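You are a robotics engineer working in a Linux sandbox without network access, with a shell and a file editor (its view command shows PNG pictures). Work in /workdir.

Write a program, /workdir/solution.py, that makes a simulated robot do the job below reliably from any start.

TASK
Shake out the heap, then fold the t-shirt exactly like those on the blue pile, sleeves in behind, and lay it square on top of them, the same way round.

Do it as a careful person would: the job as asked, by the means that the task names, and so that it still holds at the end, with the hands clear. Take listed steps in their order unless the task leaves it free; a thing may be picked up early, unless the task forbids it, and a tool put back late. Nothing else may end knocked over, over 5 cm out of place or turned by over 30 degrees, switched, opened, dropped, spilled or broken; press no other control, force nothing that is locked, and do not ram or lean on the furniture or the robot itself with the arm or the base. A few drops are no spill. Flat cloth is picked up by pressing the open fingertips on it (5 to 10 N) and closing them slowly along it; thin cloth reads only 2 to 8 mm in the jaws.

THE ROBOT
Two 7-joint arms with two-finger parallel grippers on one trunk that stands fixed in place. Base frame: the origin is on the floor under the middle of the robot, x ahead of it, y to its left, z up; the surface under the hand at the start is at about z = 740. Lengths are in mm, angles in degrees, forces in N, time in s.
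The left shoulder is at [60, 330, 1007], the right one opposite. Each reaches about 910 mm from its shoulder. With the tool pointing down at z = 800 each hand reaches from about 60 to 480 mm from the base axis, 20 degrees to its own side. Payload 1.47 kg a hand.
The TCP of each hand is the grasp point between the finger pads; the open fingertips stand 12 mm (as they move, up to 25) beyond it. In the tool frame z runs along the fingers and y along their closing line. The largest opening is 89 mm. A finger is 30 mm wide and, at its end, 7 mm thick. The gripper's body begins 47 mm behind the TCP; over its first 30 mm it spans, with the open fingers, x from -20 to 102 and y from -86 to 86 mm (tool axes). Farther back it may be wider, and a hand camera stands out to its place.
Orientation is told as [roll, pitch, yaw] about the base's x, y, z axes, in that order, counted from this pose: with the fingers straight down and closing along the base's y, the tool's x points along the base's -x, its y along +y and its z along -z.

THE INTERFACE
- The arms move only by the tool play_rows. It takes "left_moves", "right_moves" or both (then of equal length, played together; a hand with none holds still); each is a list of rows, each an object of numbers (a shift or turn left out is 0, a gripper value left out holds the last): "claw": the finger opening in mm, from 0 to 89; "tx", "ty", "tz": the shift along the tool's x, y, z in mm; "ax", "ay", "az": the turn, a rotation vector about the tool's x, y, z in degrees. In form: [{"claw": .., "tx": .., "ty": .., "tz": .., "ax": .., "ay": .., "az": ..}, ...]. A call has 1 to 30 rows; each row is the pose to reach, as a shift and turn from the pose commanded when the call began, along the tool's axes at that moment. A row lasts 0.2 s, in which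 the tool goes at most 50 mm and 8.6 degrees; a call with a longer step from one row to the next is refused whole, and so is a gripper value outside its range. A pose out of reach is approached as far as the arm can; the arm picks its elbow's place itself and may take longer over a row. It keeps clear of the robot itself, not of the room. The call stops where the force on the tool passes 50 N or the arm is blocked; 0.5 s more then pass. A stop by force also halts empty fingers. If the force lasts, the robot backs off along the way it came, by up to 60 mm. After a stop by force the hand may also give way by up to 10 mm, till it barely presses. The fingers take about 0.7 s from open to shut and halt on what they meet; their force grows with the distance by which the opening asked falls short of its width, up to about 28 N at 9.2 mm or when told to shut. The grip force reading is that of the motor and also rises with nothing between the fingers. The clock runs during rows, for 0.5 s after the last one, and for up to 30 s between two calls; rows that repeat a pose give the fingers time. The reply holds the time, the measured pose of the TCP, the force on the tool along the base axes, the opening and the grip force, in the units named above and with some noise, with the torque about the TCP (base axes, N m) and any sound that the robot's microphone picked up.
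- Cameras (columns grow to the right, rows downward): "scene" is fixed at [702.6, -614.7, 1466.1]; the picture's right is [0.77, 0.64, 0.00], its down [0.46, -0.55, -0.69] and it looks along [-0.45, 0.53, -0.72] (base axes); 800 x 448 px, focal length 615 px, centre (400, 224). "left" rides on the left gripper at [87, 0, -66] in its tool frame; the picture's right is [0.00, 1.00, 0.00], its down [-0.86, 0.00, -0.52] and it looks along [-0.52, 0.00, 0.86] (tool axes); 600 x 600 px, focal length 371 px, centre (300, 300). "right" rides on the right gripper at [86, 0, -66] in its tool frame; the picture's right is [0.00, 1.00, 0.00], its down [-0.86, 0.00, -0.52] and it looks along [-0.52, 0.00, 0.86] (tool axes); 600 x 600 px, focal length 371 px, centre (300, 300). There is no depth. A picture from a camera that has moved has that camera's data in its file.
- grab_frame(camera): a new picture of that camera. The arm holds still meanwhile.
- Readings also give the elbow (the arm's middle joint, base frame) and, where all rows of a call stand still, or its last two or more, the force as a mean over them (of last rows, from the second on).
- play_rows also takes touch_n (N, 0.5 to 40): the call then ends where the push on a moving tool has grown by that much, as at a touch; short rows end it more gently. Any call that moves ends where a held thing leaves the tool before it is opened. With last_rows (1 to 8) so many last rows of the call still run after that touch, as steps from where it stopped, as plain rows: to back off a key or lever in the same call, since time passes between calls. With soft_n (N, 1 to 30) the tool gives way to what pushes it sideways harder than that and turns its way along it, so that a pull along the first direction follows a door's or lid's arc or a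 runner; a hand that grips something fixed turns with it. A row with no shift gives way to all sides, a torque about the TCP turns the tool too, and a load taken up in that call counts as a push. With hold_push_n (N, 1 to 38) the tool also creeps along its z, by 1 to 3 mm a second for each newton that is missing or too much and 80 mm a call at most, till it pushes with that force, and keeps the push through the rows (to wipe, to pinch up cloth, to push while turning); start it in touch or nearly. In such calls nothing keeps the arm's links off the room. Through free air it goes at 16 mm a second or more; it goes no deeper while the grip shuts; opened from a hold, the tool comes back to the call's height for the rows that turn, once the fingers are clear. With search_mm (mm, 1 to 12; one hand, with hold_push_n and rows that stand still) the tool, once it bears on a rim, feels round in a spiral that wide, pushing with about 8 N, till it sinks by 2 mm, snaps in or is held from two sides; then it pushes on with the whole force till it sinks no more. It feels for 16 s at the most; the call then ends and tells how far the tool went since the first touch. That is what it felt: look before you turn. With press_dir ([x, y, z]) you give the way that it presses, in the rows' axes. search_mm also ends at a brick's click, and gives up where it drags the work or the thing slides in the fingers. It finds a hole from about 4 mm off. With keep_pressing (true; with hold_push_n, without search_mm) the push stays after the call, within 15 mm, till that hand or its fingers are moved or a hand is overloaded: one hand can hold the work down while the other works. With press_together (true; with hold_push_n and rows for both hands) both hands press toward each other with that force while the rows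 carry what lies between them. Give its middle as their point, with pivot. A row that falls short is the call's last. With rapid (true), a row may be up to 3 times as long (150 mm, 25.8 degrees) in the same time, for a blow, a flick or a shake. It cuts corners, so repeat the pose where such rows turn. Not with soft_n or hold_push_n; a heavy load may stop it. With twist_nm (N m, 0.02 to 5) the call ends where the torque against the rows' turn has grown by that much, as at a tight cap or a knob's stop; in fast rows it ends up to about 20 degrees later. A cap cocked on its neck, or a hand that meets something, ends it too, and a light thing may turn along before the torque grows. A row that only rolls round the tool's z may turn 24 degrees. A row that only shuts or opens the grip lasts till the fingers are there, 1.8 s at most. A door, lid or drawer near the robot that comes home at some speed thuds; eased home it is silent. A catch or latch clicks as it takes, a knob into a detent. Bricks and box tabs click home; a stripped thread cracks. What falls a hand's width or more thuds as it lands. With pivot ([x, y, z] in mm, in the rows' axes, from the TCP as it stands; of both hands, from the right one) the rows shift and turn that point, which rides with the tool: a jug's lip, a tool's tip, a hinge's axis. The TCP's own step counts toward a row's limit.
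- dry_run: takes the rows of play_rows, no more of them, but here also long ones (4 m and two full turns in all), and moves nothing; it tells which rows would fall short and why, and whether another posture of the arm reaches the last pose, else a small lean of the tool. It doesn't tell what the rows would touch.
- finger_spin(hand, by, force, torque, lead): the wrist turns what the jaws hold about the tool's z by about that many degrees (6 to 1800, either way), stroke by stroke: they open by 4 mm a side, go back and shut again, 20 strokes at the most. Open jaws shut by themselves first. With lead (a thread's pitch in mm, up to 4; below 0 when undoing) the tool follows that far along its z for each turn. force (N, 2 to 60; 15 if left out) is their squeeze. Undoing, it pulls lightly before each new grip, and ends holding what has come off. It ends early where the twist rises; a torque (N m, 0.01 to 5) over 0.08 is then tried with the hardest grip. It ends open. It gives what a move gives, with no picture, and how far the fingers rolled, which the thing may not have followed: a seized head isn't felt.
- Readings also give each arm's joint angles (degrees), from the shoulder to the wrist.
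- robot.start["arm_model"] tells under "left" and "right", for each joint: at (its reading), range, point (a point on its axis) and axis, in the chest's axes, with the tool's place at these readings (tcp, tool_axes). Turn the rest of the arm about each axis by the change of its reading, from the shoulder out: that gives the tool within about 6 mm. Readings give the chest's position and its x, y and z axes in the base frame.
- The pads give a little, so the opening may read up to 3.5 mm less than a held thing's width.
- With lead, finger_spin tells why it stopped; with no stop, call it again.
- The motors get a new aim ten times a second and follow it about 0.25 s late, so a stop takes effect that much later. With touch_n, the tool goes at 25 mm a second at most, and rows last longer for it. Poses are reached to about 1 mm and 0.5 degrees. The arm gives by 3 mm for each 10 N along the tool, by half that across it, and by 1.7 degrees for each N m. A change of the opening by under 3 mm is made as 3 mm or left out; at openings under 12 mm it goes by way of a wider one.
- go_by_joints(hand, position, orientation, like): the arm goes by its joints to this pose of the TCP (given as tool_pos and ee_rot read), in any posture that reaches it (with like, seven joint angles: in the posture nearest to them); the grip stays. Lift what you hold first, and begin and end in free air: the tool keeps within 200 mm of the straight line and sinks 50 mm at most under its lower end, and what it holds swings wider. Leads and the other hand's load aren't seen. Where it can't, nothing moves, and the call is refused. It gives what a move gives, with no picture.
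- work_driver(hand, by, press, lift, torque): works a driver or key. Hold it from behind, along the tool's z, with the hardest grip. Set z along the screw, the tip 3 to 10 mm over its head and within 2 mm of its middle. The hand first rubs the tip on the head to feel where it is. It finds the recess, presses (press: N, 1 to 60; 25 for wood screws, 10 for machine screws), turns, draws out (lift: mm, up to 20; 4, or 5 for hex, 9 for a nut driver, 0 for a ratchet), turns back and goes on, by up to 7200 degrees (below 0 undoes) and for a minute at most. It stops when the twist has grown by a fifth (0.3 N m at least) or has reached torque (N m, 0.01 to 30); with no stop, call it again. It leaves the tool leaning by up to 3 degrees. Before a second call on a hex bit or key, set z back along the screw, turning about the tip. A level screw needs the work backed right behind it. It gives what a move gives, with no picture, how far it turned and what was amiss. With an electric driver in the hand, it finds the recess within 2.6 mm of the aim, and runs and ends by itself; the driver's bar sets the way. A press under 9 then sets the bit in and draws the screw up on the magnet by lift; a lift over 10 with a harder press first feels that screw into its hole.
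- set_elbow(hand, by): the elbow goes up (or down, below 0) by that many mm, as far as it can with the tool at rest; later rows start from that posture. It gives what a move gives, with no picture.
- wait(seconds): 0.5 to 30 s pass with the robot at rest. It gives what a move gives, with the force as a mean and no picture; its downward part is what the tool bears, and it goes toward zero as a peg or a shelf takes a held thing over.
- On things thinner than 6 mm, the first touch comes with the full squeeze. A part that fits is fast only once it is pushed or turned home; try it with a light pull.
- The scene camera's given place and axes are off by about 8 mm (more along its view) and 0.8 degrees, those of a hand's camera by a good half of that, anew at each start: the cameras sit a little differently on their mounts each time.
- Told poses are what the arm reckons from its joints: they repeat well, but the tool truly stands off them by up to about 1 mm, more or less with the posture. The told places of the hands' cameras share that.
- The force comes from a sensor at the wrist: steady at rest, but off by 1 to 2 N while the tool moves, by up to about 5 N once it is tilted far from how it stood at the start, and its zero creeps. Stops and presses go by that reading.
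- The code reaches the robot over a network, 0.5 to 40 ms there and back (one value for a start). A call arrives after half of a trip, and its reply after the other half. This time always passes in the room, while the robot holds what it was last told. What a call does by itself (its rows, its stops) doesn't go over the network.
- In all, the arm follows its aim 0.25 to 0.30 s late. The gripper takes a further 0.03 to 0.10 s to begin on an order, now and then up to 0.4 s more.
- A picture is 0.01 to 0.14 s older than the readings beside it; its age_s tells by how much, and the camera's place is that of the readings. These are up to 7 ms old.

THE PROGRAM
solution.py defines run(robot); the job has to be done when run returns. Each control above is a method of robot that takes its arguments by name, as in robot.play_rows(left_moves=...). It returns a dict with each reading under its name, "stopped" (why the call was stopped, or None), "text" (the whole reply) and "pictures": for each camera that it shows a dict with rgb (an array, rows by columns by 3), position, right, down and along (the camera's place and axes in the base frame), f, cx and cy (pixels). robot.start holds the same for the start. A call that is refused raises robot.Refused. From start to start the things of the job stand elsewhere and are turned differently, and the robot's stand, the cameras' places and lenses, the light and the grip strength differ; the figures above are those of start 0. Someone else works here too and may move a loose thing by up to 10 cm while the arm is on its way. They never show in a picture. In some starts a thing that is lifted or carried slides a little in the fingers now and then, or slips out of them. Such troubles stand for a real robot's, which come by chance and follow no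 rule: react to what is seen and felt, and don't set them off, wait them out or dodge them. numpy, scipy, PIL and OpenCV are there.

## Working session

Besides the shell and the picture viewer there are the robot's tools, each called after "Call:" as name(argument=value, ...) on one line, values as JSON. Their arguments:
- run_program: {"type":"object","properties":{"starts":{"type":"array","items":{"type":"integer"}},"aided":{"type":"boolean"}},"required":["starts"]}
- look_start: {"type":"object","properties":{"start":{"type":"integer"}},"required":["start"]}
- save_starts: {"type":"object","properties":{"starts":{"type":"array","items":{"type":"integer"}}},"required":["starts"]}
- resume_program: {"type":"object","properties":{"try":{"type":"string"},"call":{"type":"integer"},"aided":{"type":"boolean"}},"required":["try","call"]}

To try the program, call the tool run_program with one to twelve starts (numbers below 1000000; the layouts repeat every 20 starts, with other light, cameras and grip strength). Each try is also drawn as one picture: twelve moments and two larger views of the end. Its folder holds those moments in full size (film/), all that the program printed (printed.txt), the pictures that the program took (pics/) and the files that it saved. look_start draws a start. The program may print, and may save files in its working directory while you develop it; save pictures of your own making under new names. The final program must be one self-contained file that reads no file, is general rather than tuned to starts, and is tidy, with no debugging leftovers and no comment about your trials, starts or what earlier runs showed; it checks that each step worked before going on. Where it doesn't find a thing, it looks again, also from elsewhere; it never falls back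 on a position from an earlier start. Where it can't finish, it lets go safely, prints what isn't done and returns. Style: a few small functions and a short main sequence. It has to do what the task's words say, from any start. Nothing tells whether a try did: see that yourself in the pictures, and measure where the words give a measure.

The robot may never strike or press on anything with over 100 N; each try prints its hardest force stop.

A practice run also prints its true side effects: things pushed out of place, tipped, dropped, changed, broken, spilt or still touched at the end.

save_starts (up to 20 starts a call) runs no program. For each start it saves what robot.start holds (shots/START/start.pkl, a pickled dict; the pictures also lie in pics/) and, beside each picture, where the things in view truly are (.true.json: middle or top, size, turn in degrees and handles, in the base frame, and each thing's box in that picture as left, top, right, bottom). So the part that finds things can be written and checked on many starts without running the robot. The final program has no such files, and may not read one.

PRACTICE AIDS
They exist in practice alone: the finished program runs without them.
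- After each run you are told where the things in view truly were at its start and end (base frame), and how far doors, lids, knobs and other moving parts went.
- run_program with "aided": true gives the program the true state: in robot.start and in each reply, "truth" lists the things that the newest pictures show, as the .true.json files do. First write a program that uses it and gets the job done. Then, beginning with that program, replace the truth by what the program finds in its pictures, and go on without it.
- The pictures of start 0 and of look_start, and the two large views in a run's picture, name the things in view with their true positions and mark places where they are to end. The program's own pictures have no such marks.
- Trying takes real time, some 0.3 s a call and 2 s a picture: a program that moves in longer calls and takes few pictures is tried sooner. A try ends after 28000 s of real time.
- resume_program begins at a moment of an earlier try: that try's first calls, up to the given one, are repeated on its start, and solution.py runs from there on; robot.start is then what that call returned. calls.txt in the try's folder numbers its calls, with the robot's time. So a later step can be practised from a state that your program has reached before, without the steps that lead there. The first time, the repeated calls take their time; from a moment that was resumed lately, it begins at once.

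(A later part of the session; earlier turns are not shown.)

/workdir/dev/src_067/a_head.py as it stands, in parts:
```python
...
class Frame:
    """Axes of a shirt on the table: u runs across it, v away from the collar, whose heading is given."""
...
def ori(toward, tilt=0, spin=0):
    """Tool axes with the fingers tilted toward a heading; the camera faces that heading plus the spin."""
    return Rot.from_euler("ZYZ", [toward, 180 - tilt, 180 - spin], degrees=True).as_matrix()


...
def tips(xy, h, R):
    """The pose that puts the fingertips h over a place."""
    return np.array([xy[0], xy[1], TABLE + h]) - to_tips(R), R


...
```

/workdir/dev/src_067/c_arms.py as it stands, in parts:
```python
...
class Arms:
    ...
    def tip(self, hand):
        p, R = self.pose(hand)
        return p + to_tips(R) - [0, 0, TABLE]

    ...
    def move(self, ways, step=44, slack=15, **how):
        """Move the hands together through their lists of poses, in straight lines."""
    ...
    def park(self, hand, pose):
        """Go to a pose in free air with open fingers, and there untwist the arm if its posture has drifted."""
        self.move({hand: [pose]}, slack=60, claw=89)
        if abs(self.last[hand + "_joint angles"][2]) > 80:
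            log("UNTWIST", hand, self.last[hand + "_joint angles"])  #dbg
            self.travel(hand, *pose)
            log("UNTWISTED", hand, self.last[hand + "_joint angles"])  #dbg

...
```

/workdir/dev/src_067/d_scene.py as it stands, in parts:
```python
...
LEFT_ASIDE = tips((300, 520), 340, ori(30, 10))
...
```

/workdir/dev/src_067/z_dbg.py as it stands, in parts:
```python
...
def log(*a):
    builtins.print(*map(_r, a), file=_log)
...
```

```bash
cd /workdir; sed -n 380,760p solution.py
```

```text
        pic = corrected(self.arms.robot.grab_frame(camera="right")["pictures"]["right"], self.error)
        if self.colour is None:
            self.colour = 3 * np.nanmedian(plan_view(pic)[60:280], axis=(0, 1))
        return dict(pic, rgb=pic["rgb"] / self.colour)

    def find_pile(self, viewpoints):
        """The pile is the squarest blue patch of a folded shirt's size that has a print on top."""
        for xy in viewpoints:
            pic = self.look(xy)
            top, foot = plan_view(pic, self.top), plan_view(pic, 0)
            best = 0.72
            for patch in blobs(cloth_mask(top) & cloth_mask(foot)):
                printed = PLACES[patch & print_mask(top)]
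                if len(printed) > 300 and not np.isnan(top[ndi.binary_dilation(patch, iterations=3)]).any():
                    frame, size = box_of(patch, heading(PLACES[patch].mean(0) - printed.mean(0)))
                    fill = patch.sum() * MM ** 2 / size.prod()
                    if fill > best and 150 < size.min() and size.max() < 300:
                        best, self.pile, self.size, self.pile_mask = fill, frame, size + 10, patch
                        self.printed = frame.uv(printed)
            if best > 0.72:
                return
        raise Mishap("the pile was not found")

    def find_pile_again(self):
        self.arms.park("left", LEFT_ASIDE)
        self.find_pile([(408, min(self.pile.origin[1] - 170, -40)), (408, -150), (408, -20)])

    def feel_top(self):
        """Find the pile's height by a light touch on its middle."""
        above, near, inside = (tips(self.pile.origin, h, ori(0, 10)) for h in (240, 100, 5))
        self.arms.move({"left": [above, near]}, claw=0)
        self.arms.move({"left": [inside]}, touch_n=2)
        self.top = self.arms.tip("left")[2]
        self.arms.move({"left": [above]})
        self.arms.park("left", LEFT_ASIDE)
        if not 15 < self.top < 90:
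            raise Mishap("the pile was not felt where it was seen")

    def calibrate(self):
        """Find how the camera sits on its mount from several views of the pile's print."""
        middle, views = self.pile.origin, []
        near = np.array([middle[0] - 20, min(middle[1], 80)])
        for face, tilt, h, dy in ((-40, 25, 300, 0), (40, 25, 300, 0), (120, 25, 300, -50), (40, 10, 450, -100)):
            pic = self.look(near + [0, dy], h, ori(face, tilt))
            printed = PLACES[print_mask(plan_view(pic, self.top)) & (distances(PLACES, middle) < 115)]
            if len(printed) > 300:
                views.append((pic, project(pic, np.r_[printed.mean(0), TABLE + self.top]), len(printed)))
        whole = 0.85 * max((area for _, _, area in views), default=0)
        views = [(pic, pixel) for pic, pixel, area in views if area > whole]

        def misfit(x):
            errors = [(project(corrected(pic, x), np.r_[x[6:], TABLE + self.top]) - pixel) / 0.4 for pic, pixel in views]
            return np.r_[np.ravel(errors), x[:3] / 0.5, x[3:6] / 5]

        if len(views) >= 3:
            fit = least_squares(misfit, np.r_[np.zeros(6), middle])
            if fit.cost < 25:
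                self.error = fit.x[:6]

    def find_room(self):
        """The table's near edge, and how far it is free to the left and to the right of the heap."""
        x, y = np.moveaxis(PLACES, 2, 0)
        self.left = y[self.pile_mask].min() - 18
        view = plan_view(self.look((408, min(self.left - 280, -300))), 0)
        bare = distances(view, 1 / 3) < 0.035
        self.edge = x[:, 0][np.argmax(bare[:, (y[0] < self.left) & (y[0] > self.left - 500)].mean(1) > 0.5)]
        other = ~bare & ~np.isnan(view[..., 0]) & (x > self.edge + 20) & (x < self.edge + 590)
        self.right = self.left - 850
        cloth = sum(blobs(cloth_mask(view) & (y < self.left) & (y > self.left - 600)), np.zeros(GRID))
        for thing in blobs(ndi.binary_opening(other & ~ndi.binary_dilation(cloth, iterations=12), iterations=2), 150):
            if y[thing].mean() > self.left - 300:
                self.left = min(self.left, y[thing].min())
            else:
                self.right = max(self.right, y[thing].max())
        # The hands lay things down no closer to the robot, and no further to the left, than they reach with ease.
        self.near, self.left = max(self.edge + 60, 272), min(self.left, -62)

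    def shirt(self, aside=270, h=6):
        """The patch that the shirt covers on the level h, and the places where its print shows."""
        self.arms.park("left", tips((380, self.left + 330), 340, ori(-15, 10)))
        room = (PLACES[..., 0] > self.edge - 20) & (PLACES[..., 1] > self.right + 10)
        for dy in (aside, 150, 450):
            view = plan_view(self.look((self.near + 128, min(self.left - dy, -140))), h)
            patches = sorted(blobs(cloth_mask(view) & room), key=lambda patch: np.sum(patch & ~self.pile_mask))
            for patch in patches[:-1]:
                if (patch & self.pile_mask).any():
                    self.pile_mask, self.left = patch, min(self.left, PLACES[patch][:, 1].min())
            rest = blobs(patches[-1] & ~ndi.binary_dilation(self.pile_mask, iterations=5)) if patches else []
            if rest:
                mask = max(rest, key=np.sum)
                return mask, marks_on(mask, view)
        raise Mishap("the shirt was not found")

    def free(self, P):
        """Those of the places at which the fingers have room."""
        room = (P[:, 0] > self.edge + 12) & (P[:, 1] < self.left - 20)
        return P[room] if room.sum() > 500 else P


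# ---------------------------------------------------------------- shaking out

def string_out(arms, scene, xy, points_to, above):
    """Hang the shirt up by one tip, shake it and draw it out along the table; returns where that tip ends."""
    out = outward("right", xy)
    face = out + wrap(points_to - out, 180)
    arms.pinch({"right": (xy, pinch_aim("right", xy, face))}, 50, above)
    x, y = scene.near + 170, min(scene.left - 70, -130)
    start = max(y - 490, scene.right + 130)
    arms.move({"right": [aim("right", xy, 4 * above + 70, face), aim("right", np.array([x, y - 280]), 560, -30)]})
    arms.shake(["right"], 2)
    arms.move({"right": [aim("right", np.array([x, y]), h, -30) for y, h in ((start, 540), (y - 330, 340), (y, 30))]})
    arms.let_go(["right"])
    return np.array([[x, y]])


def spanned(x, y, h, half, face=-90):
    """Poses for both hands on a line across the table: at x, or as near to it as they reach."""
    for nearer in range(0, 200, 20):
        with suppress(Mishap):
            return {hand: aim(hand, np.array([x - nearer, y + side * half]), h, face) for hand, side in zip(HANDS, (1, -1))}
    raise Mishap("the free part of the table is out of reach")


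def stretch_out(arms, scene, ends, opening):
    """Shake the shirt by two places (the left hand's first) and lay it down toward the robot; returns where they end."""
    turn = wrap(heading(ends[1] - ends[0]) + 90)
    face = max(turn, -35) - 90
    arms.pinch({hand: (xy, pinch_aim(hand, xy, face)) for hand, xy in zip(HANDS, ends)}, opening)
    lifted = {hand: aim(hand, 0.85 * xy + 0.15 * np.mean(ends, 0), 130, face) for hand, xy in zip(HANDS, ends)}
    x, y, half, face = scene.near, scene.left - 290, min(0.47 * distances(*ends), 185), face - turn
    arms.move_both([lifted, spanned(x + 170, y, 490, half, face)])
    arms.shake(HANDS, 1)
    arms.shift({"left": [0, 265 - half, 0], "right": [0, half - 265, 0]}, touch_n=2.5)
    half = (arms.tip("left") - arms.tip("right"))[1] / 2 - 4
    arms.move_both([spanned(x + 170, y, 490, half - 6, face)])
    arms.shake(HANDS, 1)
    by_edge = half < BODY
    y = scene.left - max(half + 45, 238)
    way = ((310, 470), (425, 440), (425, 395), (25, 25), (0, 12)) if by_edge else ((360, 370), (240, 240), (20, 25))
    arms.move_both([spanned(x + dx, y, h, half, face) for dx, h in way])
    if by_edge:  # the half open fingers wipe that edge flat
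        arms.grip(HANDS, 16)
        arms.shift({hand: [-30, 0, 5] for hand in HANDS})
    arms.let_go(HANDS)
    return np.array([[x, y + side * half] for side in (1, -1)])


def holds_by_hem(P, face_up, frame, corners):
    """Pairs of places by which to hold a shirt whose hem lies spread, the most promising first."""
    yield corners if face_up else corners[::-1]  # held so, it lands face up
    if abs(wrap(frame.collar)) < 45:  # held by its left side, it lands turned over and with its hem in reach
        yield corners[0], frame.xy([12 - extent(frame.uv(P), -1, -215, -185), -235])
    yield corners[::-1] if face_up else corners


def holds_by_sleeves(P, frame):
    return permutations(tip_of(P, frame.uv(P) @ [side, -0.3])[0] for side in (1, -1))


def holds_by_apex(P):
    """After a stretch along a diagonal: the corner that hung down, with its neighbour along the hem or the shoulders."""
    apex = tip_of(P, P[:, 0])[0]
    ends = [tip_of(P, P @ [-0.3, side])[0] for side in (1, -1)]
    thin, thick = sorted(ends, key=lambda end: np.sum(distances(P, end) < 110))
    chord = Frame(thin, heading(thin - apex))
    U = chord.uv(P) * [-np.sign(chord.uv(thick)[0]), 1]
    bulge = [U[abs(U[:, 1] - v) < 6, 0].max(initial=-99) for v in np.linspace(0.3, 1, 8) * distances(thin, apex)]
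    along_hem = 1.1 * BODY < distances(thin, apex) < 2 * BODY and 0 < min(bulge) and max(bulge) < 35
    return [sorted([end, apex], key=lambda xy: -xy[1]) for end in ((thin, thick) if along_hem else (thick, thin))]


def can_hold(ends):
    """Whether the left hand can take the first place while the right hand takes the second."""
    way = ends[0] - ends[1]
    in_the_way = way[0] < -150 and ends[0][1] < -310 and way[1] < 150  # of the right arm
    return (abs(wrap(heading(way) - 90)) < 108 and np.linalg.norm(way) > 180 and not in_the_way
            and distances(ends[0], SHOULDER["left"][:2]) < 845)


def lies_open(mask, marks):
    """The shirt's frame, if it lies open and face up, with its collar away from the robot."""
    frame, misfit = fit_outline(mask, Frame(PLACES[mask].mean(0) + [LENGTH / 2, 0], 0))
    U = frame.uv(PLACES[mask])
    sleeves = [extent(U, side, 85, 115) for side in (1, -1)]
    lengths = [ends_at(U, u)[1] for u in (-130, 0, 130)]
    flat = misfit < 12 and min(sleeves) > BODY and LENGTH - 30 < min(lengths) and np.ptp(lengths) < 28
    return frame if flat and centred(frame, mask, marks) else None


def next_holds(P, marks, held, done):
    """What to take the shirt by next, and the pairs of places to choose from; done lists the holds so far."""
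    hem = find_hem(P, marks) if 1 < len(done) < 16 else None
    if hem:
        face_up = len(marks) > 100
        if not face_up or abs(wrap(hem[0].collar)) > 30:
            return "hem", holds_by_hem(P, face_up, *hem)
        # Hung by its sleeves, the shirt's front comes to lie square on its back; two shakes by the hem follow.
        if "sleeves" in done[-3:] and "near hem" not in done[-2:]:
            return "near hem", [hem[1]]
        return "sleeves", holds_by_sleeves(P, hem[0])
    if 1 < len(done) < 4:
        return "apex", holds_by_apex(P)
    far = tip_of(P, distances(P, held.mean(0)))[0]
    if len(done) == 1 and distances(far, held[0]) > 330:
        return "ends", [(tip_of(P, distances(P, far))[0], far)]
    return "tip", []


def shake_out(arms, scene):
    """Regrasp and shake the shirt until it lies open and face up, with its collar away from the robot."""
    done = []
    for count in range(SHAKES):
        mask, marks = scene.shirt()
        # Only a shake by a hem that already lay toward the robot leaves that hem quite flat.
        frame = lies_open(mask, marks) if done[-1:] == ["near hem"] else None
        if frame:
            return frame
        P = scene.free(PLACES[mask])
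        if not done:
            held = P.mean(0, keepdims=True) + min(30 * count, 150) * unit(137 * count)  # another tip at each try
        hold, choices = next_holds(P, marks, held, done)
        ends = next(filter(can_hold, choices), None)
        try:
            if ends:
                held, done = stretch_out(arms, scene, ends, 40 if "hem" in hold else 50), done + [hold]
            else:
                held, done = string_out(arms, scene, *tip_of(P, distances(P, held.mean(0))), 45 if done else 70), ["tip"]
        except Mishap as trouble:
            put_down(arms, scene)
            done = done + ["miss"] if isinstance(trouble, Missed) and len(done) > 1 and "miss" not in done else []
    raise Mishap("the shirt does not come to lie open")


def put_down(arms, scene):
    """Open both hands; what hangs from them is first lowered onto the free part of the table."""
    with suppress(Mishap):
        if scene and any(arms.holds(hand) and arms.tip(hand)[2] > 120 for hand in HANDS):
            arms.move_both([spanned(scene.near + 170, scene.left - 290, h, 110) for h in (470, 90)])
    with suppress(Mishap):
        arms.let_go(HANDS)


# ---------------------------------------------------------------- folding and stacking

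def fold_behind(arms, scene, guess, side):
    """Pinch up both ends of the fold line on the left (-1) or right (1), and lay them down outward.

    That side and its sleeve hang from the line and so come to lie behind. Returns the shirt's frame.
    """
    mask, marks = scene.shirt(scene.left - guess.origin[1])
    width = scene.size[0]
    frame, misfit = fit_outline(mask, guess, -np.inf if side < 0 else -60)
    U = frame.uv(PLACES[mask])
    if misfit > 13 or not centred(frame, mask, marks) or abs(extent(U, side, 240, 300) - BODY) > 25:
        raise Mishap("the shirt does not lie straight for folding")
    # The second fold makes up for most of what the first one is off.
    half = width / 2 + (side > 0) * 0.7 * np.clip(width / 2 - 4 - extent(U, -1, 200, 270), -10, 10)
    hem, shoulder = side * (half - 10), neck_of(U) + side * (half - (20 if side < 0 else 16))
    ends = {"left": np.array([hem, ends_at(U, hem)[1] - 12]), "right": np.array([shoulder, ends_at(U, shoulder)[0] + 15])}
    R = {hand: pinch_aim(hand, frame.xy(ends[hand]), frame.collar, tilt) for hand, tilt in zip(HANDS, (0, 20))}
    # The first fold draws the shirt to the left, where the left hand reaches the second one.
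    pull = max(min(scene.left - 25, -110) - frame.xy([-width / 2, LENGTH / 2])[1], 30) if side < 0 else -5

    def line(out, h):
        return {hand: tips(frame.xy(ends[hand] + [side * out, 0]), h, R[hand]) for hand in HANDS}

    arms.travel("right", *line(0, 220)["right"])
    arms.travel("left", *tips((300, -100), 220, R["left"]))
    arms.pinch({hand: (frame.xy(ends[hand]), R[hand]) for hand in HANDS}, 32)
    height = 150 if side < 0 else 115
    inward = pull - (height - 18)
    arms.move_both([line(0.15 * inward, 50)], step=20)
    arms.shift({hand: np.r_[unit(frame.collar), 0] * way for hand, way in zip(HANDS, (-12, 33))}, touch_n=2)  # till taut
    for hand in HANDS:
        ends[hand][1] = frame.uv(arms.tip(hand)[:2])[1]
    arms.move_both([line(0.35 * inward, 0.6 * height), line(inward, height), line(pull, 18)], step=20)
    arms.check_hold(HANDS)
    arms.grip(HANDS, 22)
    arms.move_both([line(pull + 10, 28), line(pull + 15, 90)], step=20)
    return Frame(frame.xy([side * pull, 0]), frame.collar)


def find_strip(scene, width):
    """The shirt with both sides folded: its frame from the collar end, and its places in that frame."""
    mask, marks = scene.shirt(130, 8)
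    frame, size = box_of(mask, 0)
    frame = Frame(frame.xy([0, -size[1] / 2]), frame.collar)
    U = frame.uv(PLACES[mask])
    if abs(size[0] - width + 3) > 22 or abs(size[1] - LENGTH) > 35 or not centred(frame, mask, marks):
        raise Mishap("the sides did not fold evenly to the width of those on the pile")
    return frame, U


def holding(across, roll, frame, v, h, lean, cupped=False):
    """Poses for both hands on a line across a frame; cupped, they tilt further and bend the shirt's sides back."""
    tools = side_by_side(frame.collar, roll, 17 if cupped else 9, lean)
    return {hand: tips(frame.xy([u + np.sign(u) * (4.7 if cupped else 2), v]), h, tools[hand]) for hand, u in across.items()}


def lay_down(arms, at, top, fold, stop, lean):
    """Lower the hanging shirt collar first, draw its fold toward the robot as far as stop, and let go."""
    arms.move_both([at(stop - fold, top + fold - 10, max(lean - 10, 0), True), at(stop - 90, top + 89, lean / 2, True),
                    at(stop - 30, top + 29, lean), at(stop, top + 22, lean)], step=20)
    # The far fingers stay against the fold while the hands open, and tip it over.
    away = [at(stop + dv, top + 22 + dv / 4, lean) for dv in (0, 0, 8, 18, 30, 38)]
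    arms.play({hand: [pair[hand] for pair in away] for hand in HANDS}, [20, 25, 35, 45, 50, 50])
    arms.move_both([at(stop + 25, top + 110, lean / 2), at(0, top + 190, 0, True)], slack=100)


def stack(arms, scene):
    """Lift the shirt across its middle, so that the lower half hangs behind, and lay it on the pile."""
    scene.find_pile_again()
    top, (width, length) = scene.top - 3, scene.size
    pile = Frame(scene.pile.xy([-4, -3]), scene.pile.collar + 2)  # the hanging collar trails to the right of the hands
    frame, U = find_strip(scene, width)
    fold, stop, roll = length + 7, length / 2 - 16, np.clip((pile.origin[1] - 30) / 7, -5, 8)
    # Upright fingers well inside the edges take the folded sides along, and keep them shut while the shirt hangs.
    across = {hand: side * max(extent(U, side, fold - 20, fold + 20) - 32, 50) for hand, side in zip(HANDS, (-1, 1))}
    on_shirt, on_pile = (partial(holding, across, roll, place) for place in (frame, pile))
    lean = next((lean for lean in range(22, -10, -4)
                 if all(in_reach(hand, *pose) for hand, pose in on_pile(stop + 30, top + 28, lean).items())), -10)
    tools = side_by_side(frame.collar, roll, 9, 0)
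    arms.pinch({hand: (frame.xy([u, fold]), tools[hand]) for hand, u in across.items()}, 54)
    high, rise = top + fold + 25, max(fold - 40, frame.origin[0] - 500)
    arms.move_both([on_shirt(fold - 5, 50, 0), on_shirt(fold - 15, 100, 0, True), on_shirt(rise, high, 0, True),
                    on_pile(stop - fold, high, max(lean - 10, 0), True)], step=22)
    arms.check_hold(HANDS)
    try:
        lay_down(arms, on_pile, top, fold, stop, lean)
    except Mishap:  # the check that follows tells whether the shirt lies well all the same
        arms.let_go(HANDS, 50)


def check_stack(arms, scene):
    """Seen from above, nothing may stand out from the pile, and the print has to lie where the pile's did."""
    arms.park("left", LEFT_ASIDE)
    pic = scene.look((scene.pile.origin[0] - 20, min(scene.pile.origin[1], 80)), 420, ori(0, 20))
    view = plan_view(pic, scene.top + 15)
    whole = max(blobs(cloth_mask(view)), key=lambda patch: np.sum(patch & scene.pile_mask), default=scene.pile_mask)
    U = scene.pile.uv(PLACES[whole])
    beyond = (abs(U) - scene.size / 2).max(0)
    printed = scene.pile.uv(PLACES[print_mask(plan_view(pic, scene.top + 30)) & whole])
    if ((beyond > [15, 18]).any() or len(printed) < 0.7 * len(scene.printed)
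            or (abs(printed.mean(0) - scene.printed.mean(0)) > [16, 34]).any()):
        raise Askew("the shirt does not lie square on the pile")


def with_retries(step, *args):
    """Do a step, looking anew and trying again while the fingers miss the cloth."""
    for _ in range(2):
        with suppress(Missed):
            return step(*args)
    return step(*args)


def fold_and_stack(arms, scene):
    frame = shake_out(arms, scene)
    for side in (-1, 1):
        frame = with_retries(fold_behind, arms, scene, frame, side)
    with_retries(stack, arms, scene)
    check_stack(arms, scene)


def run(robot):
    arms, scene = Arms(robot), None
    for tries_left in reversed(range(ATTEMPTS)):
        try:
            scene = scene or Scene(arms)
            return fold_and_stack(arms, scene)
        except Mishap as trouble:
            print("Starting over:" if tries_left else "Not done:", trouble)
            with suppress(Mishap):
                if tries_left and isinstance(trouble, Askew):  # take it off the pile again
                    with_retries(string_out, arms, scene, scene.pile.xy([0, 50]), 0, scene.top + 70)
            put_down(arms, scene)
```

```bash
cd /workdir; cat dev/judge.py; python3 dev/judge.py 067; ls runs | tail -30; ls runs/067_start200 2>/dev/null
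```

```text
"""usage: judge.py RUN -> /tmp/m.png and the extents of each finished stack in the true frame of the pile's top shirt"""
import sys,glob,json,re
log=lambda *a:None
exec(open('/workdir/dev/src/a_head.py').read()+open('/workdir/dev/src/b_see.py').read())
PILES={0:(370,54,-113),1:(422,51,-109),2:(400,73,-82),3:(371,-23,-75),4:(431,165,-104),5:(437,121,-76),6:(350,76,-83),7:(379,36,-61),8:(347,98,-89),9:(392,62,-63),10:(406,41,-70),11:(481,62,-77),12:(345,48,-89),13:(468,146,-84),14:(397,115,-111),15:(398,49,-83),16:(392,6,-104),17:(372,12,-97),18:(430,110,-78),19:(436,58,-105)}
def load(f):
    p={k:np.array(v) for k,v in json.load(open(f[:-3]+'json')).items()}; p['rgb']=cv2.imread(f)[...,::-1].astype('f4'); return p
T=[]
for d in sorted(sum((glob.glob(f'/workdir/runs/{r}_start*') for r in sys.argv[1:]),[])):
    s=int(d.split('start')[1]); x,y,a=PILES[s%20]; pile=Frame((x,y),a+90)
    F=sorted(glob.glob(d+'/pics/*_right.png'))[1:]
    col=3*np.nanmedian(plan_view(load(F[0]))[60:280],axis=(0,1)); bal=lambda p:dict(p,rgb=p['rgb']/col)
    views=[]
    for f in F[:6]:
        p=bal(load(f)); pr=PLACES[print_mask(plan_view(p,41))&(distances(PLACES,pile.origin)<115)]
        if len(pr)>450: views.append((p,project(p,np.r_[pr.mean(0),781]),len(pr)))
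    m=max(v[2] for v in views); views=[v for v in views if v[2]>.85*m]
    fit=least_squares(lambda x:np.r_[np.ravel([(project(corrected(p,x),np.r_[x[6:],781])-q)/.4 for p,q,_ in views]),x[:3]/.5,x[3:6]/5],np.r_[np.zeros(6),pile.origin])
    pic=corrected(load(F[-1]),fit.x[:6]); sc=0.8
    j,i=np.meshgrid((np.arange(400)-200)*sc,(np.arange(400)-200)*sc); UV=np.dstack([j,i])
    # the shirt's outline lies about 20 mm over the pile at the fold and 5 mm at the collar
    P=np.dstack([pile.xy(UV),781+np.interp(i,[-114,-40],[4,18])]); u,v=project(pic,P).astype('f4')-.5
    im=cv2.remap(pic['rgb'],u,v,cv2.INTER_CUBIC); b=cv2.GaussianBlur(im+1,(0,0),1)/col; b/=b.sum(2,keepdims=True)
    mask=max(blobs(cloth_mask(b)),key=lambda p:p[200,200]); U=UV[mask]
    print(s,'u',U[:,0].min().round(),U[:,0].max().round(),'v',U[:,1].min().round(),U[:,1].max().round(),'size',np.ptp(U,axis=0).round(),'print',UV[print_mask(b)&mask].mean(0).round(),'pile print',pile.uv(fit.x[6:]).round())
    t=np.clip(im*170/np.percentile(im[mask][:,2],60),0,255).astype('u1')[...,::-1].copy()
    for a_,b_ in((-1,-1),(1,-1),(1,1),(-1,1)): cv2.drawMarker(t,(int(200+a_*94.5/sc),int(200+b_*114.5/sc)),(0,255,255),cv2.MARKER_CROSS,12)
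    cv2.rectangle(t,(int(200-109.5/sc),int(200-129.5/sc)),(int(200+109.5/sc),int(200+129.5/sc)),(0,0,255),1)
    cv2.putText(t,str(s),(3,395),0,0.6,(0,255,255)); T.append(t)
T+=[np.zeros_like(T[0])]*(-len(T)%4)
cv2.imwrite('/tmp/m.png',np.vstack([np.hstack(T[k:k+4]) for k in range(0,len(T),4)]))
200 u -105.0 86.0 v -117.0 127.0 size [190. 244.] print [-1. 30.] pile print [ 1. 37.]
201 u -92.0 94.0 v -123.0 122.0 size [186. 245.] print [14. 23.] pile print [ 0. 35.]
202 u -106.0 100.0 v -115.0 127.0 size [206. 242.] print [ 0. 28.] pile print [-0. 38.]
203 u -102.0 86.0 v -119.0 121.0 size [187. 240.] print [ 1. 31.] pile print [-2. 38.]
204 u -105.0 93.0 v -122.0 118.0 size [198. 239.] print [-1. 23.] pile print [ 0. 35.]
205 u -94.0 88.0 v -116.0 119.0 size [182. 235.] print [ 8. 28.] pile print [-1. 37.]
206 u -108.0 86.0 v -115.0 120.0 size [194. 235.] print [-10.  15.] pile print [-0. 37.]
207 u -104.0 88.0 v -118.0 127.0 size [192. 246.] print [-7. 34.] pile print [-1. 38.]
208 u -109.0 93.0 v -123.0 122.0 size [202. 246.] print [-6. 34.] pile print [ 2. 36.]
209 u -106.0 94.0 v -126.0 121.0 size [201. 246.] print [ 1. 15.] pile print [-2. 37.]
210 u -102.0 99.0 v -115.0 126.0 size [202. 242.] print [-1. 36.] pile print [-3. 38.]
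211 u -102.0 88.0 v -118.0 122.0 size [190. 241.] print [ 2. 25.] pile print [-0. 36.]
065_start112
065_start113
065_start114
065_start115
065_start117
065_start119
066_start120
066_start121
066_start123
066_start124
066_start125
066_start126
066_start127
066_start131
066_start133
066_start136
066_start138
066_start153
067_start200
067_start201
067_start202
067_start203
067_start204
067_start205
067_start206
067_start207
067_start208
067_start209
067_start210
067_start211
calls.txt
film
film.png
pics
printed.txt
solution.py
```

View /tmp/m.png

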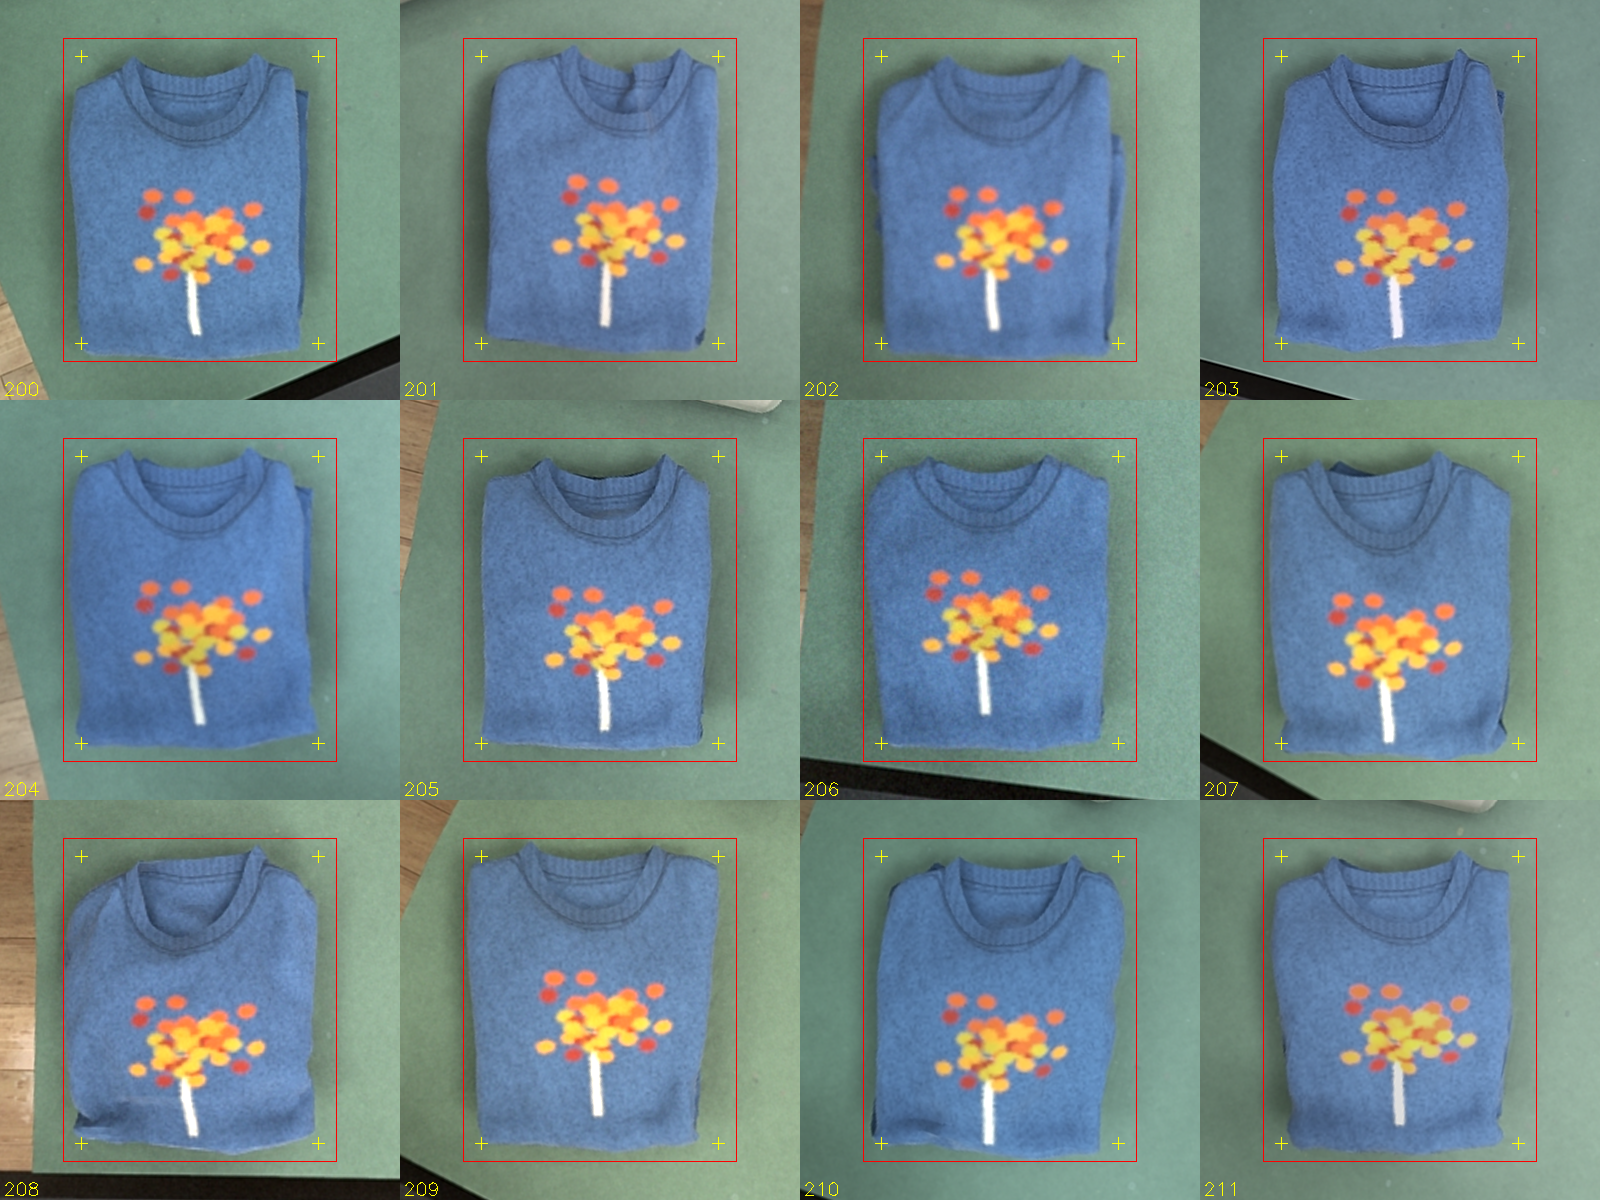

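```bash
cd /workdir; ls runs/067_start200/film; tail -25 runs/067_start200/calls.txt | cut -c1-220; cat dev/build.py
```

```text
00_0s.png
01_25s.png
02_57s.png
03_82s.png
04_107s.png
05_137s.png
06_195s.png
07_251s.png
08_321s.png
09_401s.png
10_526s.png
11_617s.png
238 556.2 s play_rows
239 558.0 s play_rows
240 561.4 s play_rows
241 562.4 s play_rows
242 564.8 s play_rows
243 569.5 s play_rows
244 572.7 s play_rows
245 572.7 s grab_frame
246 575.6 s play_rows
247 576.8 s play_rows
248 576.8 s grab_frame
249 580.1 s play_rows
250 583.8 s play_rows
251 585.4 s play_rows
252 587.9 s play_rows
253 590.1 s play_rows
254 592.6 s play_rows
255 595.2 s play_rows
256 600.9 s play_rows
257 605.7 s play_rows
258 607.5 s play_rows
259 610.0 s play_rows
260 612.6 s play_rows
261 617.2 s play_rows
262 617.2 s grab_frame
import sys, glob, re
src = "".join(open(f).read() for f in sorted(glob.glob("/workdir/dev/src/[a-y]_*.py")))
if sys.argv[1:] == ["final"]:
    src = "".join(l for l in src.splitlines(True) if "#dbg" not in l)
else:
    src += open("/workdir/dev/src/z_dbg.py").read()
    for f in sys.argv[1:]: src += open(f).read()
compile(src, "solution.py", "exec")
open("/workdir/solution.py", "w").write(src)
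print(len(src.splitlines()), "lines")
```

```bash
cd /workdir; grep -n "pile.xy(\[-4\|fold, stop, roll\|20 if side" dev/src/*.py; sed -n '/^def check_stack/,/^def with_retries/p' dev/src/f_fold.py; ls dev
```

```text
dev/src/f_fold.py:17:    hem, shoulder = side * (half - 10), neck_of(U) + side * (half - (20 if side < 0 else 16))
dev/src/f_fold.py:76:    pile = Frame(scene.pile.xy([-4, -3]), scene.pile.collar + 2)  # the hanging collar trails to the right of the hands
dev/src/f_fold.py:78:    fold, stop, roll = length + 7, length / 2 - 16, np.clip((pile.origin[1] - 30) / 7, -5, 8)
def check_stack(arms, scene):
    """Seen from above, nothing may stand out from the pile, and the print has to lie where the pile's did."""
    arms.park("left", LEFT_ASIDE)
    pic = scene.look((scene.pile.origin[0] - 20, min(scene.pile.origin[1], 80)), 420, ori(0, 20))
    view = plan_view(pic, scene.top + 15)
    whole = max(blobs(cloth_mask(view)), key=lambda patch: np.sum(patch & scene.pile_mask), default=scene.pile_mask)
    U = scene.pile.uv(PLACES[whole])
    beyond = (abs(U) - scene.size / 2).max(0)
    printed = scene.pile.uv(PLACES[print_mask(plan_view(pic, scene.top + 30)) & whole])
    log("CHECK", beyond, U.min(0), U.max(0), len(printed), len(printed) and printed.mean(0), len(scene.printed), scene.printed.mean(0), scene.size)  #dbg
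    log("RESULT", result(scene.pile))  #dbg
    if ((beyond > [15, 18]).any() or len(printed) < 0.7 * len(scene.printed)
            or (abs(printed.mean(0) - scene.printed.mean(0)) > [16, 34]).any()):
        raise Askew("the shirt does not lie square on the pile")


def with_retries(step, *args):
base.py
build.py
chain.py
core.py
crop.py
final_067.py
fitlab.py
harness.py
judge.py
kin.py
layouts.py
lib2.py
looks.py
mont.py
off.py
ol.py
plans.py
res.py
show.py
show2.py
show3.py
show4.py
src
src_026
src_031
src_032
src_044
src_053
src_057
src_064
src_065
src_066
src_067
stages.py
summ.py
u1.py
vstack.py
x1.py
x2.py
x3.py
x4.py
```

View /workdir/runs/067_start200/film/11_617s.png

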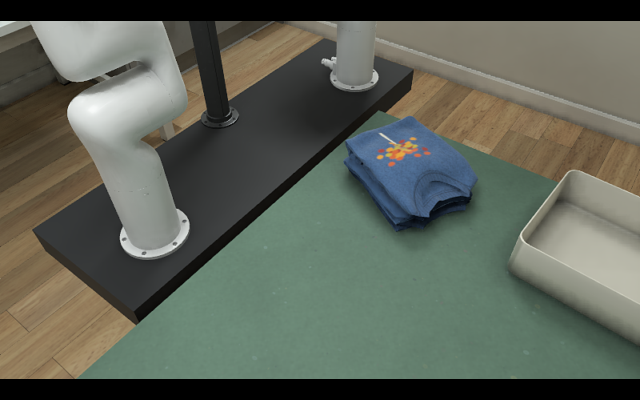

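```bash
cd /workdir; cat dev/src/z_dbg.py; cat dev/x4.py | head -60; grep -h RESULT runs/066_start12[0-5]/printed.txt
```

```text
import time, builtins, traceback
_log = open("log.txt", "w", buffering=1)
_S = dict(n=0, t0=time.time(), truth=None)
def _r(v):
    if isinstance(v, (np.ndarray, float, np.floating)): return np.round(v, 2).tolist()
    if isinstance(v, (list, tuple)): return [_r(x) for x in v]
    if isinstance(v, dict): return {k: _r(x) for k, x in v.items()}
    return v
def log(*a):
    builtins.print(*map(_r, a), file=_log)
def note(arms, what, hands):
    l = arms.last
    _S["n"] += 1
    log(f"#{_S['n']} [{time.time()-_S['t0']:.0f}s {l['time_s']:.0f}] {what} {str(l['stopped'] or '')[:110].replace('the force on the tool changed by as much as was asked','touch')}", *[f"| {h[0]} {arms.tip(h).round().astype(int).tolist()} F{l[h+'_wrist_force']} w{l[h+'_gripper_width']} g{l[h+'_grasp_force']:.0f} j{[round(q) for q in l[h+'_joint angles']]}" for h in hands])
def keep(pic, h):
    got = _S['got']
    _S["n"] += 1
    t = next((t for t in got.get("truth") or [] if "own_corners" in t), None)
    _S["truth"] = got.get("truth")
    log(f"#{_S['n']} look", t and (t["own_corners"], t["neck"], t["lies_open"], t["top_z"]))
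    u, v = project(pic, np.dstack([PLACES, np.full(GRID, TABLE + (6 if h > 500 else 45))])).astype("f4") - 0.5
    out = cv2.remap(pic["rgb"], u, v, cv2.INTER_LINEAR)
    cv2.imwrite(f"raw_{_S['n']:03d}.png", out[..., ::-1])
    if t:
        for k, p in enumerate(t["own_corners"] + [t["neck"]]):
            i, j = ((np.array(p[:2]) - ORIGIN) / MM).astype(int)
            cv2.circle(out, (int(j), int(i)), 4, [(255, 0, 0), (255, 0, 0), (255, 255, 0), (255, 255, 0), (255, 255, 255)][k], 1)
    cv2.imwrite(f"plan_{_S['n']:03d}.png", out[..., ::-1])
def result(pile):
    T = _S["truth"] or []
    t = next((t for t in T if "own_corners" in t), None)
    p = max((t for t in T if t["name"].startswith("folded")), key=lambda t: t["centre"][2], default=None)
    if not (t and p): return T
    f = Frame(p["centre"][:2], p["yaw"] + 90)
    return dict(corners=f.uv(np.array(t["corners"])[:, :2]).round(), neck=f.uv(t["neck"][:2]).round(), own=f.uv(np.array(t["own_corners"])[:, :2]).round(), top=t["top_z"], est=[f.uv(pile.origin).round(), round(wrap(pile.collar - f.collar))])
_run = run
def run(robot):
    grab = robot.grab_frame
    def spy(**k):
        _S['got'] = grab(**k); return _S['got']
    robot.grab_frame = spy
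    try:
        _run(robot)
    except Exception:
        log(traceback.format_exc())
        print("EXC")

def truth_uv(frame):
    t = next((t for t in _S["truth"] or [] if "own_corners" in t), None)
    return t and frame.uv(t["neck"][:2]).round()
def snap(arms):
    got = arms.robot.grab_frame(camera="scene"); _S["n"] += 1
    cv2.imwrite(f"snap_{_S['n']:03d}.png", got["pictures"]["scene"]["rgb"][..., ::-1])
    t = next((t for t in got.get("truth") or [] if "own_corners" in t), None)
    if t:
        C = np.array(t["own_corners"]); a, b = arms.tip("left"), arms.tip("right"); f = Frame((a + b)[:2] / 2, heading(b - a) + 90)
        log("SNAP half", distances(a, b) / 2, np.c_[f.uv(C[:, :2]), C[:, 2] - TABLE - a[2]].round())
def run(robot):
    b = Bot(robot)
    m, P = see(b, (350, -300))
    (c, wh, a) = cv2.minAreaRect(P.astype("f4"))
    psi = wrap(a, 90)
    g = Frame(c, psi)
    U = g.uv(P)
    log(c, wh, a, U.min(0), U.max(0))
    far = U[:, 1].min()
    row = U[(U[:, 1] > far + 15) & (U[:, 1] < far + 40), 0]
    Q = np.array([[row.min() + 20, far + 10], [row.max() - 20, far + 10]])
    half = (Q[1, 0] - Q[0, 0]) / 2
    R = ends(psi)
    pinch2(b, {h: (g.xy(q), R[h]) for h, q in zip(HANDS, Q)}, 50, 24)
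    b.look("left"); b.look("right")
    L = 205
    def path(fr, steps):
        ways = {h: [] for h in HANDS}
        for v, hh, lean in steps:
            R = ends(fr.psi, lean)
            for h, s in zip(HANDS, (-1, 1)):
                ways[h].append((tcp(fr.xy([s * half, v]), hh, R[h]), R[h]))
        b.move(ways, step=25)
    path(g, [(far + 10 + L - L * np.cos(t), 5 + L * np.sin(t), 0) for t in np.radians([30, 60, 85])] + [(far + L, L + 100, 0)])
    b.look("scene")
    p = Frame((371, -23), 15)
    path(p, [(-115, L + 100, 0)])
    b.look("scene")
    path(p, [(-115, L + 42, 0)] + [(-100 + L * np.cos(t), 50 + L * np.sin(t), 25 * np.cos(t)) for t in np.radians([75, 60, 45, 30, 15, 0])])
    b.look("scene")
    b.play({h: [(*b.pose(h), 30)] for h in HANDS}, "unpinch")
    b.move({h: [(b.pose(h)[0] + [*(-30 * unit(15)), 80], None)] for h in HANDS})
    close_look(b, (380, -50))
    b.look("scene")
```

```bash
cd /workdir; grep -h RESULT runs/066_start1*/log.txt | cut -c1-330; cat > dev/x5.py <<'EOF'

def state(arms, tag):
    got = arms.robot.grab_frame(camera="scene")
    T = got.get("truth") or []
    t = next((t for t in T if "own_corners" in t), None)
    cv2.imwrite(f"pat_{tag}.png", got["pictures"]["scene"]["rgb"][..., ::-1])
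    log(tag, t)
    for p in T:
        if p["name"].startswith("folded"): log("   ", p["name"], p["centre"], p.get("size"), p.get("top_z"))
def run(robot):
    arms = Arms(robot)
    pile = Frame((370, 54), -113 + 90)
    state(arms, "0")
    arms.park("right", tips((380, -350), 340, ori(0, 10)))
    def pat(uv, spin, n):
        R = ori(pile.collar, 0, spin)
        xy = pile.xy(uv)
        arms.move({"left": [tips(xy, 130, R)]}, claw=80)
        arms.move({"left": [tips(xy, 100, R)]})
        arms.move({"left": [tips(xy, 15, R)]}, touch_n=n)
        log("pat", uv, arms.tip("left"), arms.last["left_wrist_force"], arms.last["stopped"])
        arms.move({"left": [tips(xy, 130, R)]})
    arms.move({"left": [tips(pile.origin, 300, ori(pile.collar))]})
    for uv in ((-45, 90), (45, 90)): pat(uv, 0, 6)
    arms.move({"left": [tips(pile.origin, 300, ori(pile.collar))]})
    state(arms, "1")
    for uv in ((-45, 20), (45, 20), (-45, -50), (45, -50)): pat(uv, 0, 6)
    arms.move({"left": [tips(pile.origin, 300, ori(pile.collar))]})
    state(arms, "2")
    for uv in ((-35, 105), (35, 105)): pat(uv, 0, 12)
    arms.park("left", LEFT_ASIDE)
    state(arms, "3")
    arms.park("right", tips(pile.origin - [20, 0], 420, ori(0, 20)))
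    robot.grab_frame(camera="right")
EOF
python3 dev/build.py dev/x5.py
```

```text
RESULT {'corners': [[87.0, 110.0], [67.0, -105.0], [-105.0, -92.0], [-91.0, 105.0]], 'neck': [-12.0, -107.0], 'own': [[-48.0, -49.0], [8.0, -19.0], [32.0, -24.0], [-3.0, -27.0]], 'top': 827.0, 'est': [[-2.0, -2.0], -1]}
RESULT {'corners': [[86.0, 97.0], [80.0, -102.0], [-99.0, -90.0], [-89.0, 100.0]], 'neck': [-3.0, -115.0], 'own': [[-63.0, -53.0], [24.0, -57.0], [10.0, -37.0], [-48.0, -19.0]], 'top': 831.0, 'est': [[-2.0, -3.0], -1]}
RESULT {'corners': [[-91.0, 109.0], [87.0, 108.0], [100.0, -94.0], [-78.0, -102.0]], 'neck': [3.0, -110.0], 'own': [[-54.0, -27.0], [26.0, -13.0], [5.0, -28.0], [-33.0, -20.0]], 'top': 828.0, 'est': [[-4.0, 2.0], -1]}
RESULT {'corners': [[89.0, 104.0], [88.0, -104.0], [-96.0, -99.0], [-88.0, 109.0]], 'neck': [-4.0, -110.0], 'own': [[-45.0, -43.0], [25.0, -38.0], [9.0, -24.0], [-5.0, -12.0]], 'top': 825.0, 'est': [[0.0, 2.0], -1]}
RESULT {'corners': [[-90.0, 116.0], [81.0, 115.0], [81.0, -98.0], [-90.0, -93.0]], 'neck': [-4.0, -96.0], 'own': [[-44.0, -44.0], [13.0, -23.0], [9.0, -23.0], [-3.0, -4.0]], 'top': 827.0, 'est': [[-3.0, -0.0], -1]}
RESULT {'corners': [[-89.0, 109.0], [79.0, 110.0], [99.0, -100.0], [-82.0, -112.0]], 'neck': [4.0, -109.0], 'own': [[-49.0, -30.0], [57.0, -47.0], [21.0, -50.0], [-3.0, -37.0]], 'top': 819.0, 'est': [[-2.0, 0.0], -1]}
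RESULT {'corners': [[-91.0, 106.0], [77.0, 117.0], [92.0, -99.0], [-100.0, -104.0]], 'neck': [-6.0, -109.0], 'own': [[-46.0, -40.0], [35.0, 1.0], [21.0, -21.0], [-29.0, -28.0]], 'top': 828.0, 'est': [[-6.0, 3.0], -2]}
RESULT {'corners': [[-97.0, 111.0], [87.0, 111.0], [69.0, -94.0], [-94.0, -60.0]], 'neck': [16.0, -100.0], 'own': [[-49.0, -45.0], [31.0, -33.0], [29.0, -26.0], [-24.0, 10.0]], 'top': 830.0, 'est': [[-3.0, 1.0], -2]}
RESULT {'corners': [[-99.0, 110.0], [80.0, 115.0], [79.0, -103.0], [-95.0, -97.0]], 'neck': [1.0, -100.0], 'own': [[-66.0, -43.0], [27.0, -47.0], [11.0, -31.0], [-39.0, -23.0]], 'top': 822.0, 'est': [[-5.0, 0.0], -2]}
RESULT {'corners': [[81.0, 107.0], [72.0, -109.0], [-89.0, -99.0], [-87.0, 110.0]], 'neck': [7.0, -107.0], 'own': [[-53.0, -38.0], [20.0, -18.0], [29.0, -24.0], [-10.0, -15.0]], 'top': 825.0, 'est': [[-4.0, -1.0], -1]}
RESULT {'corners': [[-85.0, 115.0], [81.0, 112.0], [90.0, -97.0], [-82.0, -100.0]], 'neck': [-3.0, -103.0], 'own': [[-49.0, -50.0], [40.0, -39.0], [20.0, -48.0], [5.0, -45.0]], 'top': 826.0, 'est': [[-1.0, 1.0], -1]}
RESULT {'corners': [[-95.0, 109.0], [83.0, 102.0], [96.0, -73.0], [-103.0, -94.0]], 'neck': [-14.0, -105.0], 'own': [[-31.0, -57.0], [49.0, -44.0], [54.0, -40.0], [3.0, -31.0]], 'top': 829.0, 'est': [[-6.0, 2.0], -1]}
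877 lines
```

Call:
resume_program(try="067_start200", call=262, aided=true)

```text
start 200: the program ran to its end; ended at 687 s after 43 calls; force stops 0; side effects: none; picture: runs/068_start200/film.png
truly, at the start (base frame, mm): blue painting t-shirt middle [512.0, -259.0, 772.0], its own corners (two of the hem, then the upper outer ends) [[591.0, -254.0, 741.0], [519.0, -263.0, 741.0], [463.0, -161.0, 741.0], [567.0, -336.0, 741.0]], the middle of its top edge [428.0, -237.0, 745.0], 21% lying open; folded painting t-shirt middle [370.0, 54.0, 771.0], turned -113.0 degrees; folded painting t-shirt middle [379.0, 58.0, 750.0], turned -116.0 degrees
truly, at the end (base frame, mm): blue painting t-shirt middle [356.0, 72.0, 794.0], its own corners (two of the hem, then the upper outer ends) [[428.0, 86.0, 796.0], [399.0, 11.0, 785.0], [403.0, 42.0, 787.0], [416.0, 92.0, 790.0]], the middle of its top edge [467.0, 16.0, 783.0], 29% lying open; folded painting t-shirt middle [370.0, 54.0, 771.0], turned -113.0 degrees; folded painting t-shirt middle [379.0, 58.0, 750.0], turned -116.0 degrees
```

```bash
cd /workdir; grep -v '^#' runs/068_start200/log.txt | cut -c1-600; python3 - <<'EOF'
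import cv2,numpy as np
T=[cv2.resize(cv2.imread(f'/workdir/runs/068_start200/pat_{k}.png')[90:290,400:630],None,fx=3,fy=3,interpolation=cv2.INTER_CUBIC) for k in range(4)]
cv2.imwrite('/tmp/p.png',np.vstack([np.hstack(T[:2]),np.hstack(T[2:])]))
EOF
```

```text
0 {'name': 'blue painting t-shirt', 'centre': [356.0, 72.0, 797.0], 'corners': [[238.0, 29.0, 802.0], [438.0, -53.0, 792.0], [493.0, 111.0, 784.0], [301.0, 184.0, 802.0]], 'top_z': 821.0, 'own_corners': [[423.0, 85.0, 799.0], [399.0, 10.0, 787.0], [401.0, 39.0, 787.0], [417.0, 92.0, 791.0]], 'lies_open': 0.28, 'neck': [463.0, 18.0, 783.0]}
    folded painting t-shirt [370.0, 54.0, 771.0] [189.0, 229.0, 21.0] None
    folded painting t-shirt [379.0, 58.0, 750.0] [189.0, 229.0, 21.0] None
pat [-45, 90] [305.0, 130.7, 39.6] [0.3, 1.5, 3.8] stopped in row 2 (left hand): the force on the tool changed by as much as was asked; the commanded pose now lies on the row's line, as far along as the tool got
pat [45, 90] [270.49, 46.9, 38.2] [0.3, 0.6, 3.4] stopped in row 2 (left hand): the force on the tool changed by as much as was asked; the commanded pose now lies on the row's line, as far along as the tool got
1 {'name': 'blue painting t-shirt', 'centre': [355.0, 72.0, 796.0], 'corners': [[236.0, 31.0, 801.0], [438.0, -50.0, 792.0], [492.0, 112.0, 784.0], [297.0, 185.0, 791.0]], 'top_z': 820.0, 'own_corners': [[422.0, 86.0, 799.0], [398.0, 12.0, 788.0], [401.0, 40.0, 787.0], [417.0, 93.0, 791.0]], 'lies_open': 0.28, 'neck': [461.0, 20.0, 783.0]}
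    folded painting t-shirt [370.0, 54.0, 771.0] [189.0, 229.0, 21.0] None
    folded painting t-shirt [379.0, 58.0, 750.0] [189.0, 229.0, 21.0] None
pat [-45, 20] [369.49, 103.3, 43.4] [0.6, 0.5, 3.7] stopped in row 2 (left hand): the force on the tool changed by as much as was asked; the commanded pose now lies on the row's line, as far along as the tool got
pat [45, 20] [334.42, 20.08, 42.1] [0.1, 0.3, 3.5] stopped in row 2 (left hand): the force on the tool changed by as much as was asked; the commanded pose now lies on the row's line, as far along as the tool got
pat [-45, -50] [434.53, 75.08, 41.6] [0.9, 0.3, 2.5] stopped in row 2 (left hand): the force on the tool changed by as much as was asked; the commanded pose now lies on the row's line, as far along as the tool got
pat [45, -50] [399.36, -7.24, 39.1] [0.9, -0.3, 3.1] stopped in row 2 (left hand): the force on the tool changed by as much as was asked; the commanded pose now lies on the row's line, as far along as the tool got
2 {'name': 'blue painting t-shirt', 'centre': [357.0, 72.0, 795.0], 'corners': [[238.0, 32.0, 804.0], [438.0, -54.0, 792.0], [496.0, 110.0, 782.0], [300.0, 186.0, 794.0]], 'top_z': 815.0, 'own_corners': [[429.0, 86.0, 795.0], [400.0, 10.0, 785.0], [403.0, 42.0, 786.0], [416.0, 92.0, 790.0]], 'lies_open': 0.29, 'neck': [468.0, 15.0, 783.0]}
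    folded painting t-shirt [370.0, 54.0, 771.0] [189.0, 229.0, 21.0] None
    folded painting t-shirt [379.0, 58.0, 750.0] [189.0, 229.0, 21.0] None
pat [-35, 105] [288.76, 127.39, 40.29] [0.0, 1.4, 5.4] stopped in row 2 (left hand): the force on the tool changed by as much as was asked; the commanded pose now lies on the row's line, as far along as the tool got
pat [35, 105] [260.35, 62.75, 35.4] [0.0, 0.7, 4.2] stopped in row 2 (left hand): the force on the tool changed by as much as was asked; the commanded pose now lies on the row's line, as far along as the tool got
3 {'name': 'blue painting t-shirt', 'centre': [356.0, 72.0, 794.0], 'corners': [[234.0, 34.0, 799.0], [437.0, -54.0, 793.0], [496.0, 111.0, 782.0], [297.0, 187.0, 792.0]], 'top_z': 815.0, 'own_corners': [[428.0, 86.0, 796.0], [399.0, 11.0, 785.0], [403.0, 42.0, 787.0], [416.0, 92.0, 790.0]], 'lies_open': 0.29, 'neck': [467.0, 16.0, 783.0]}
```

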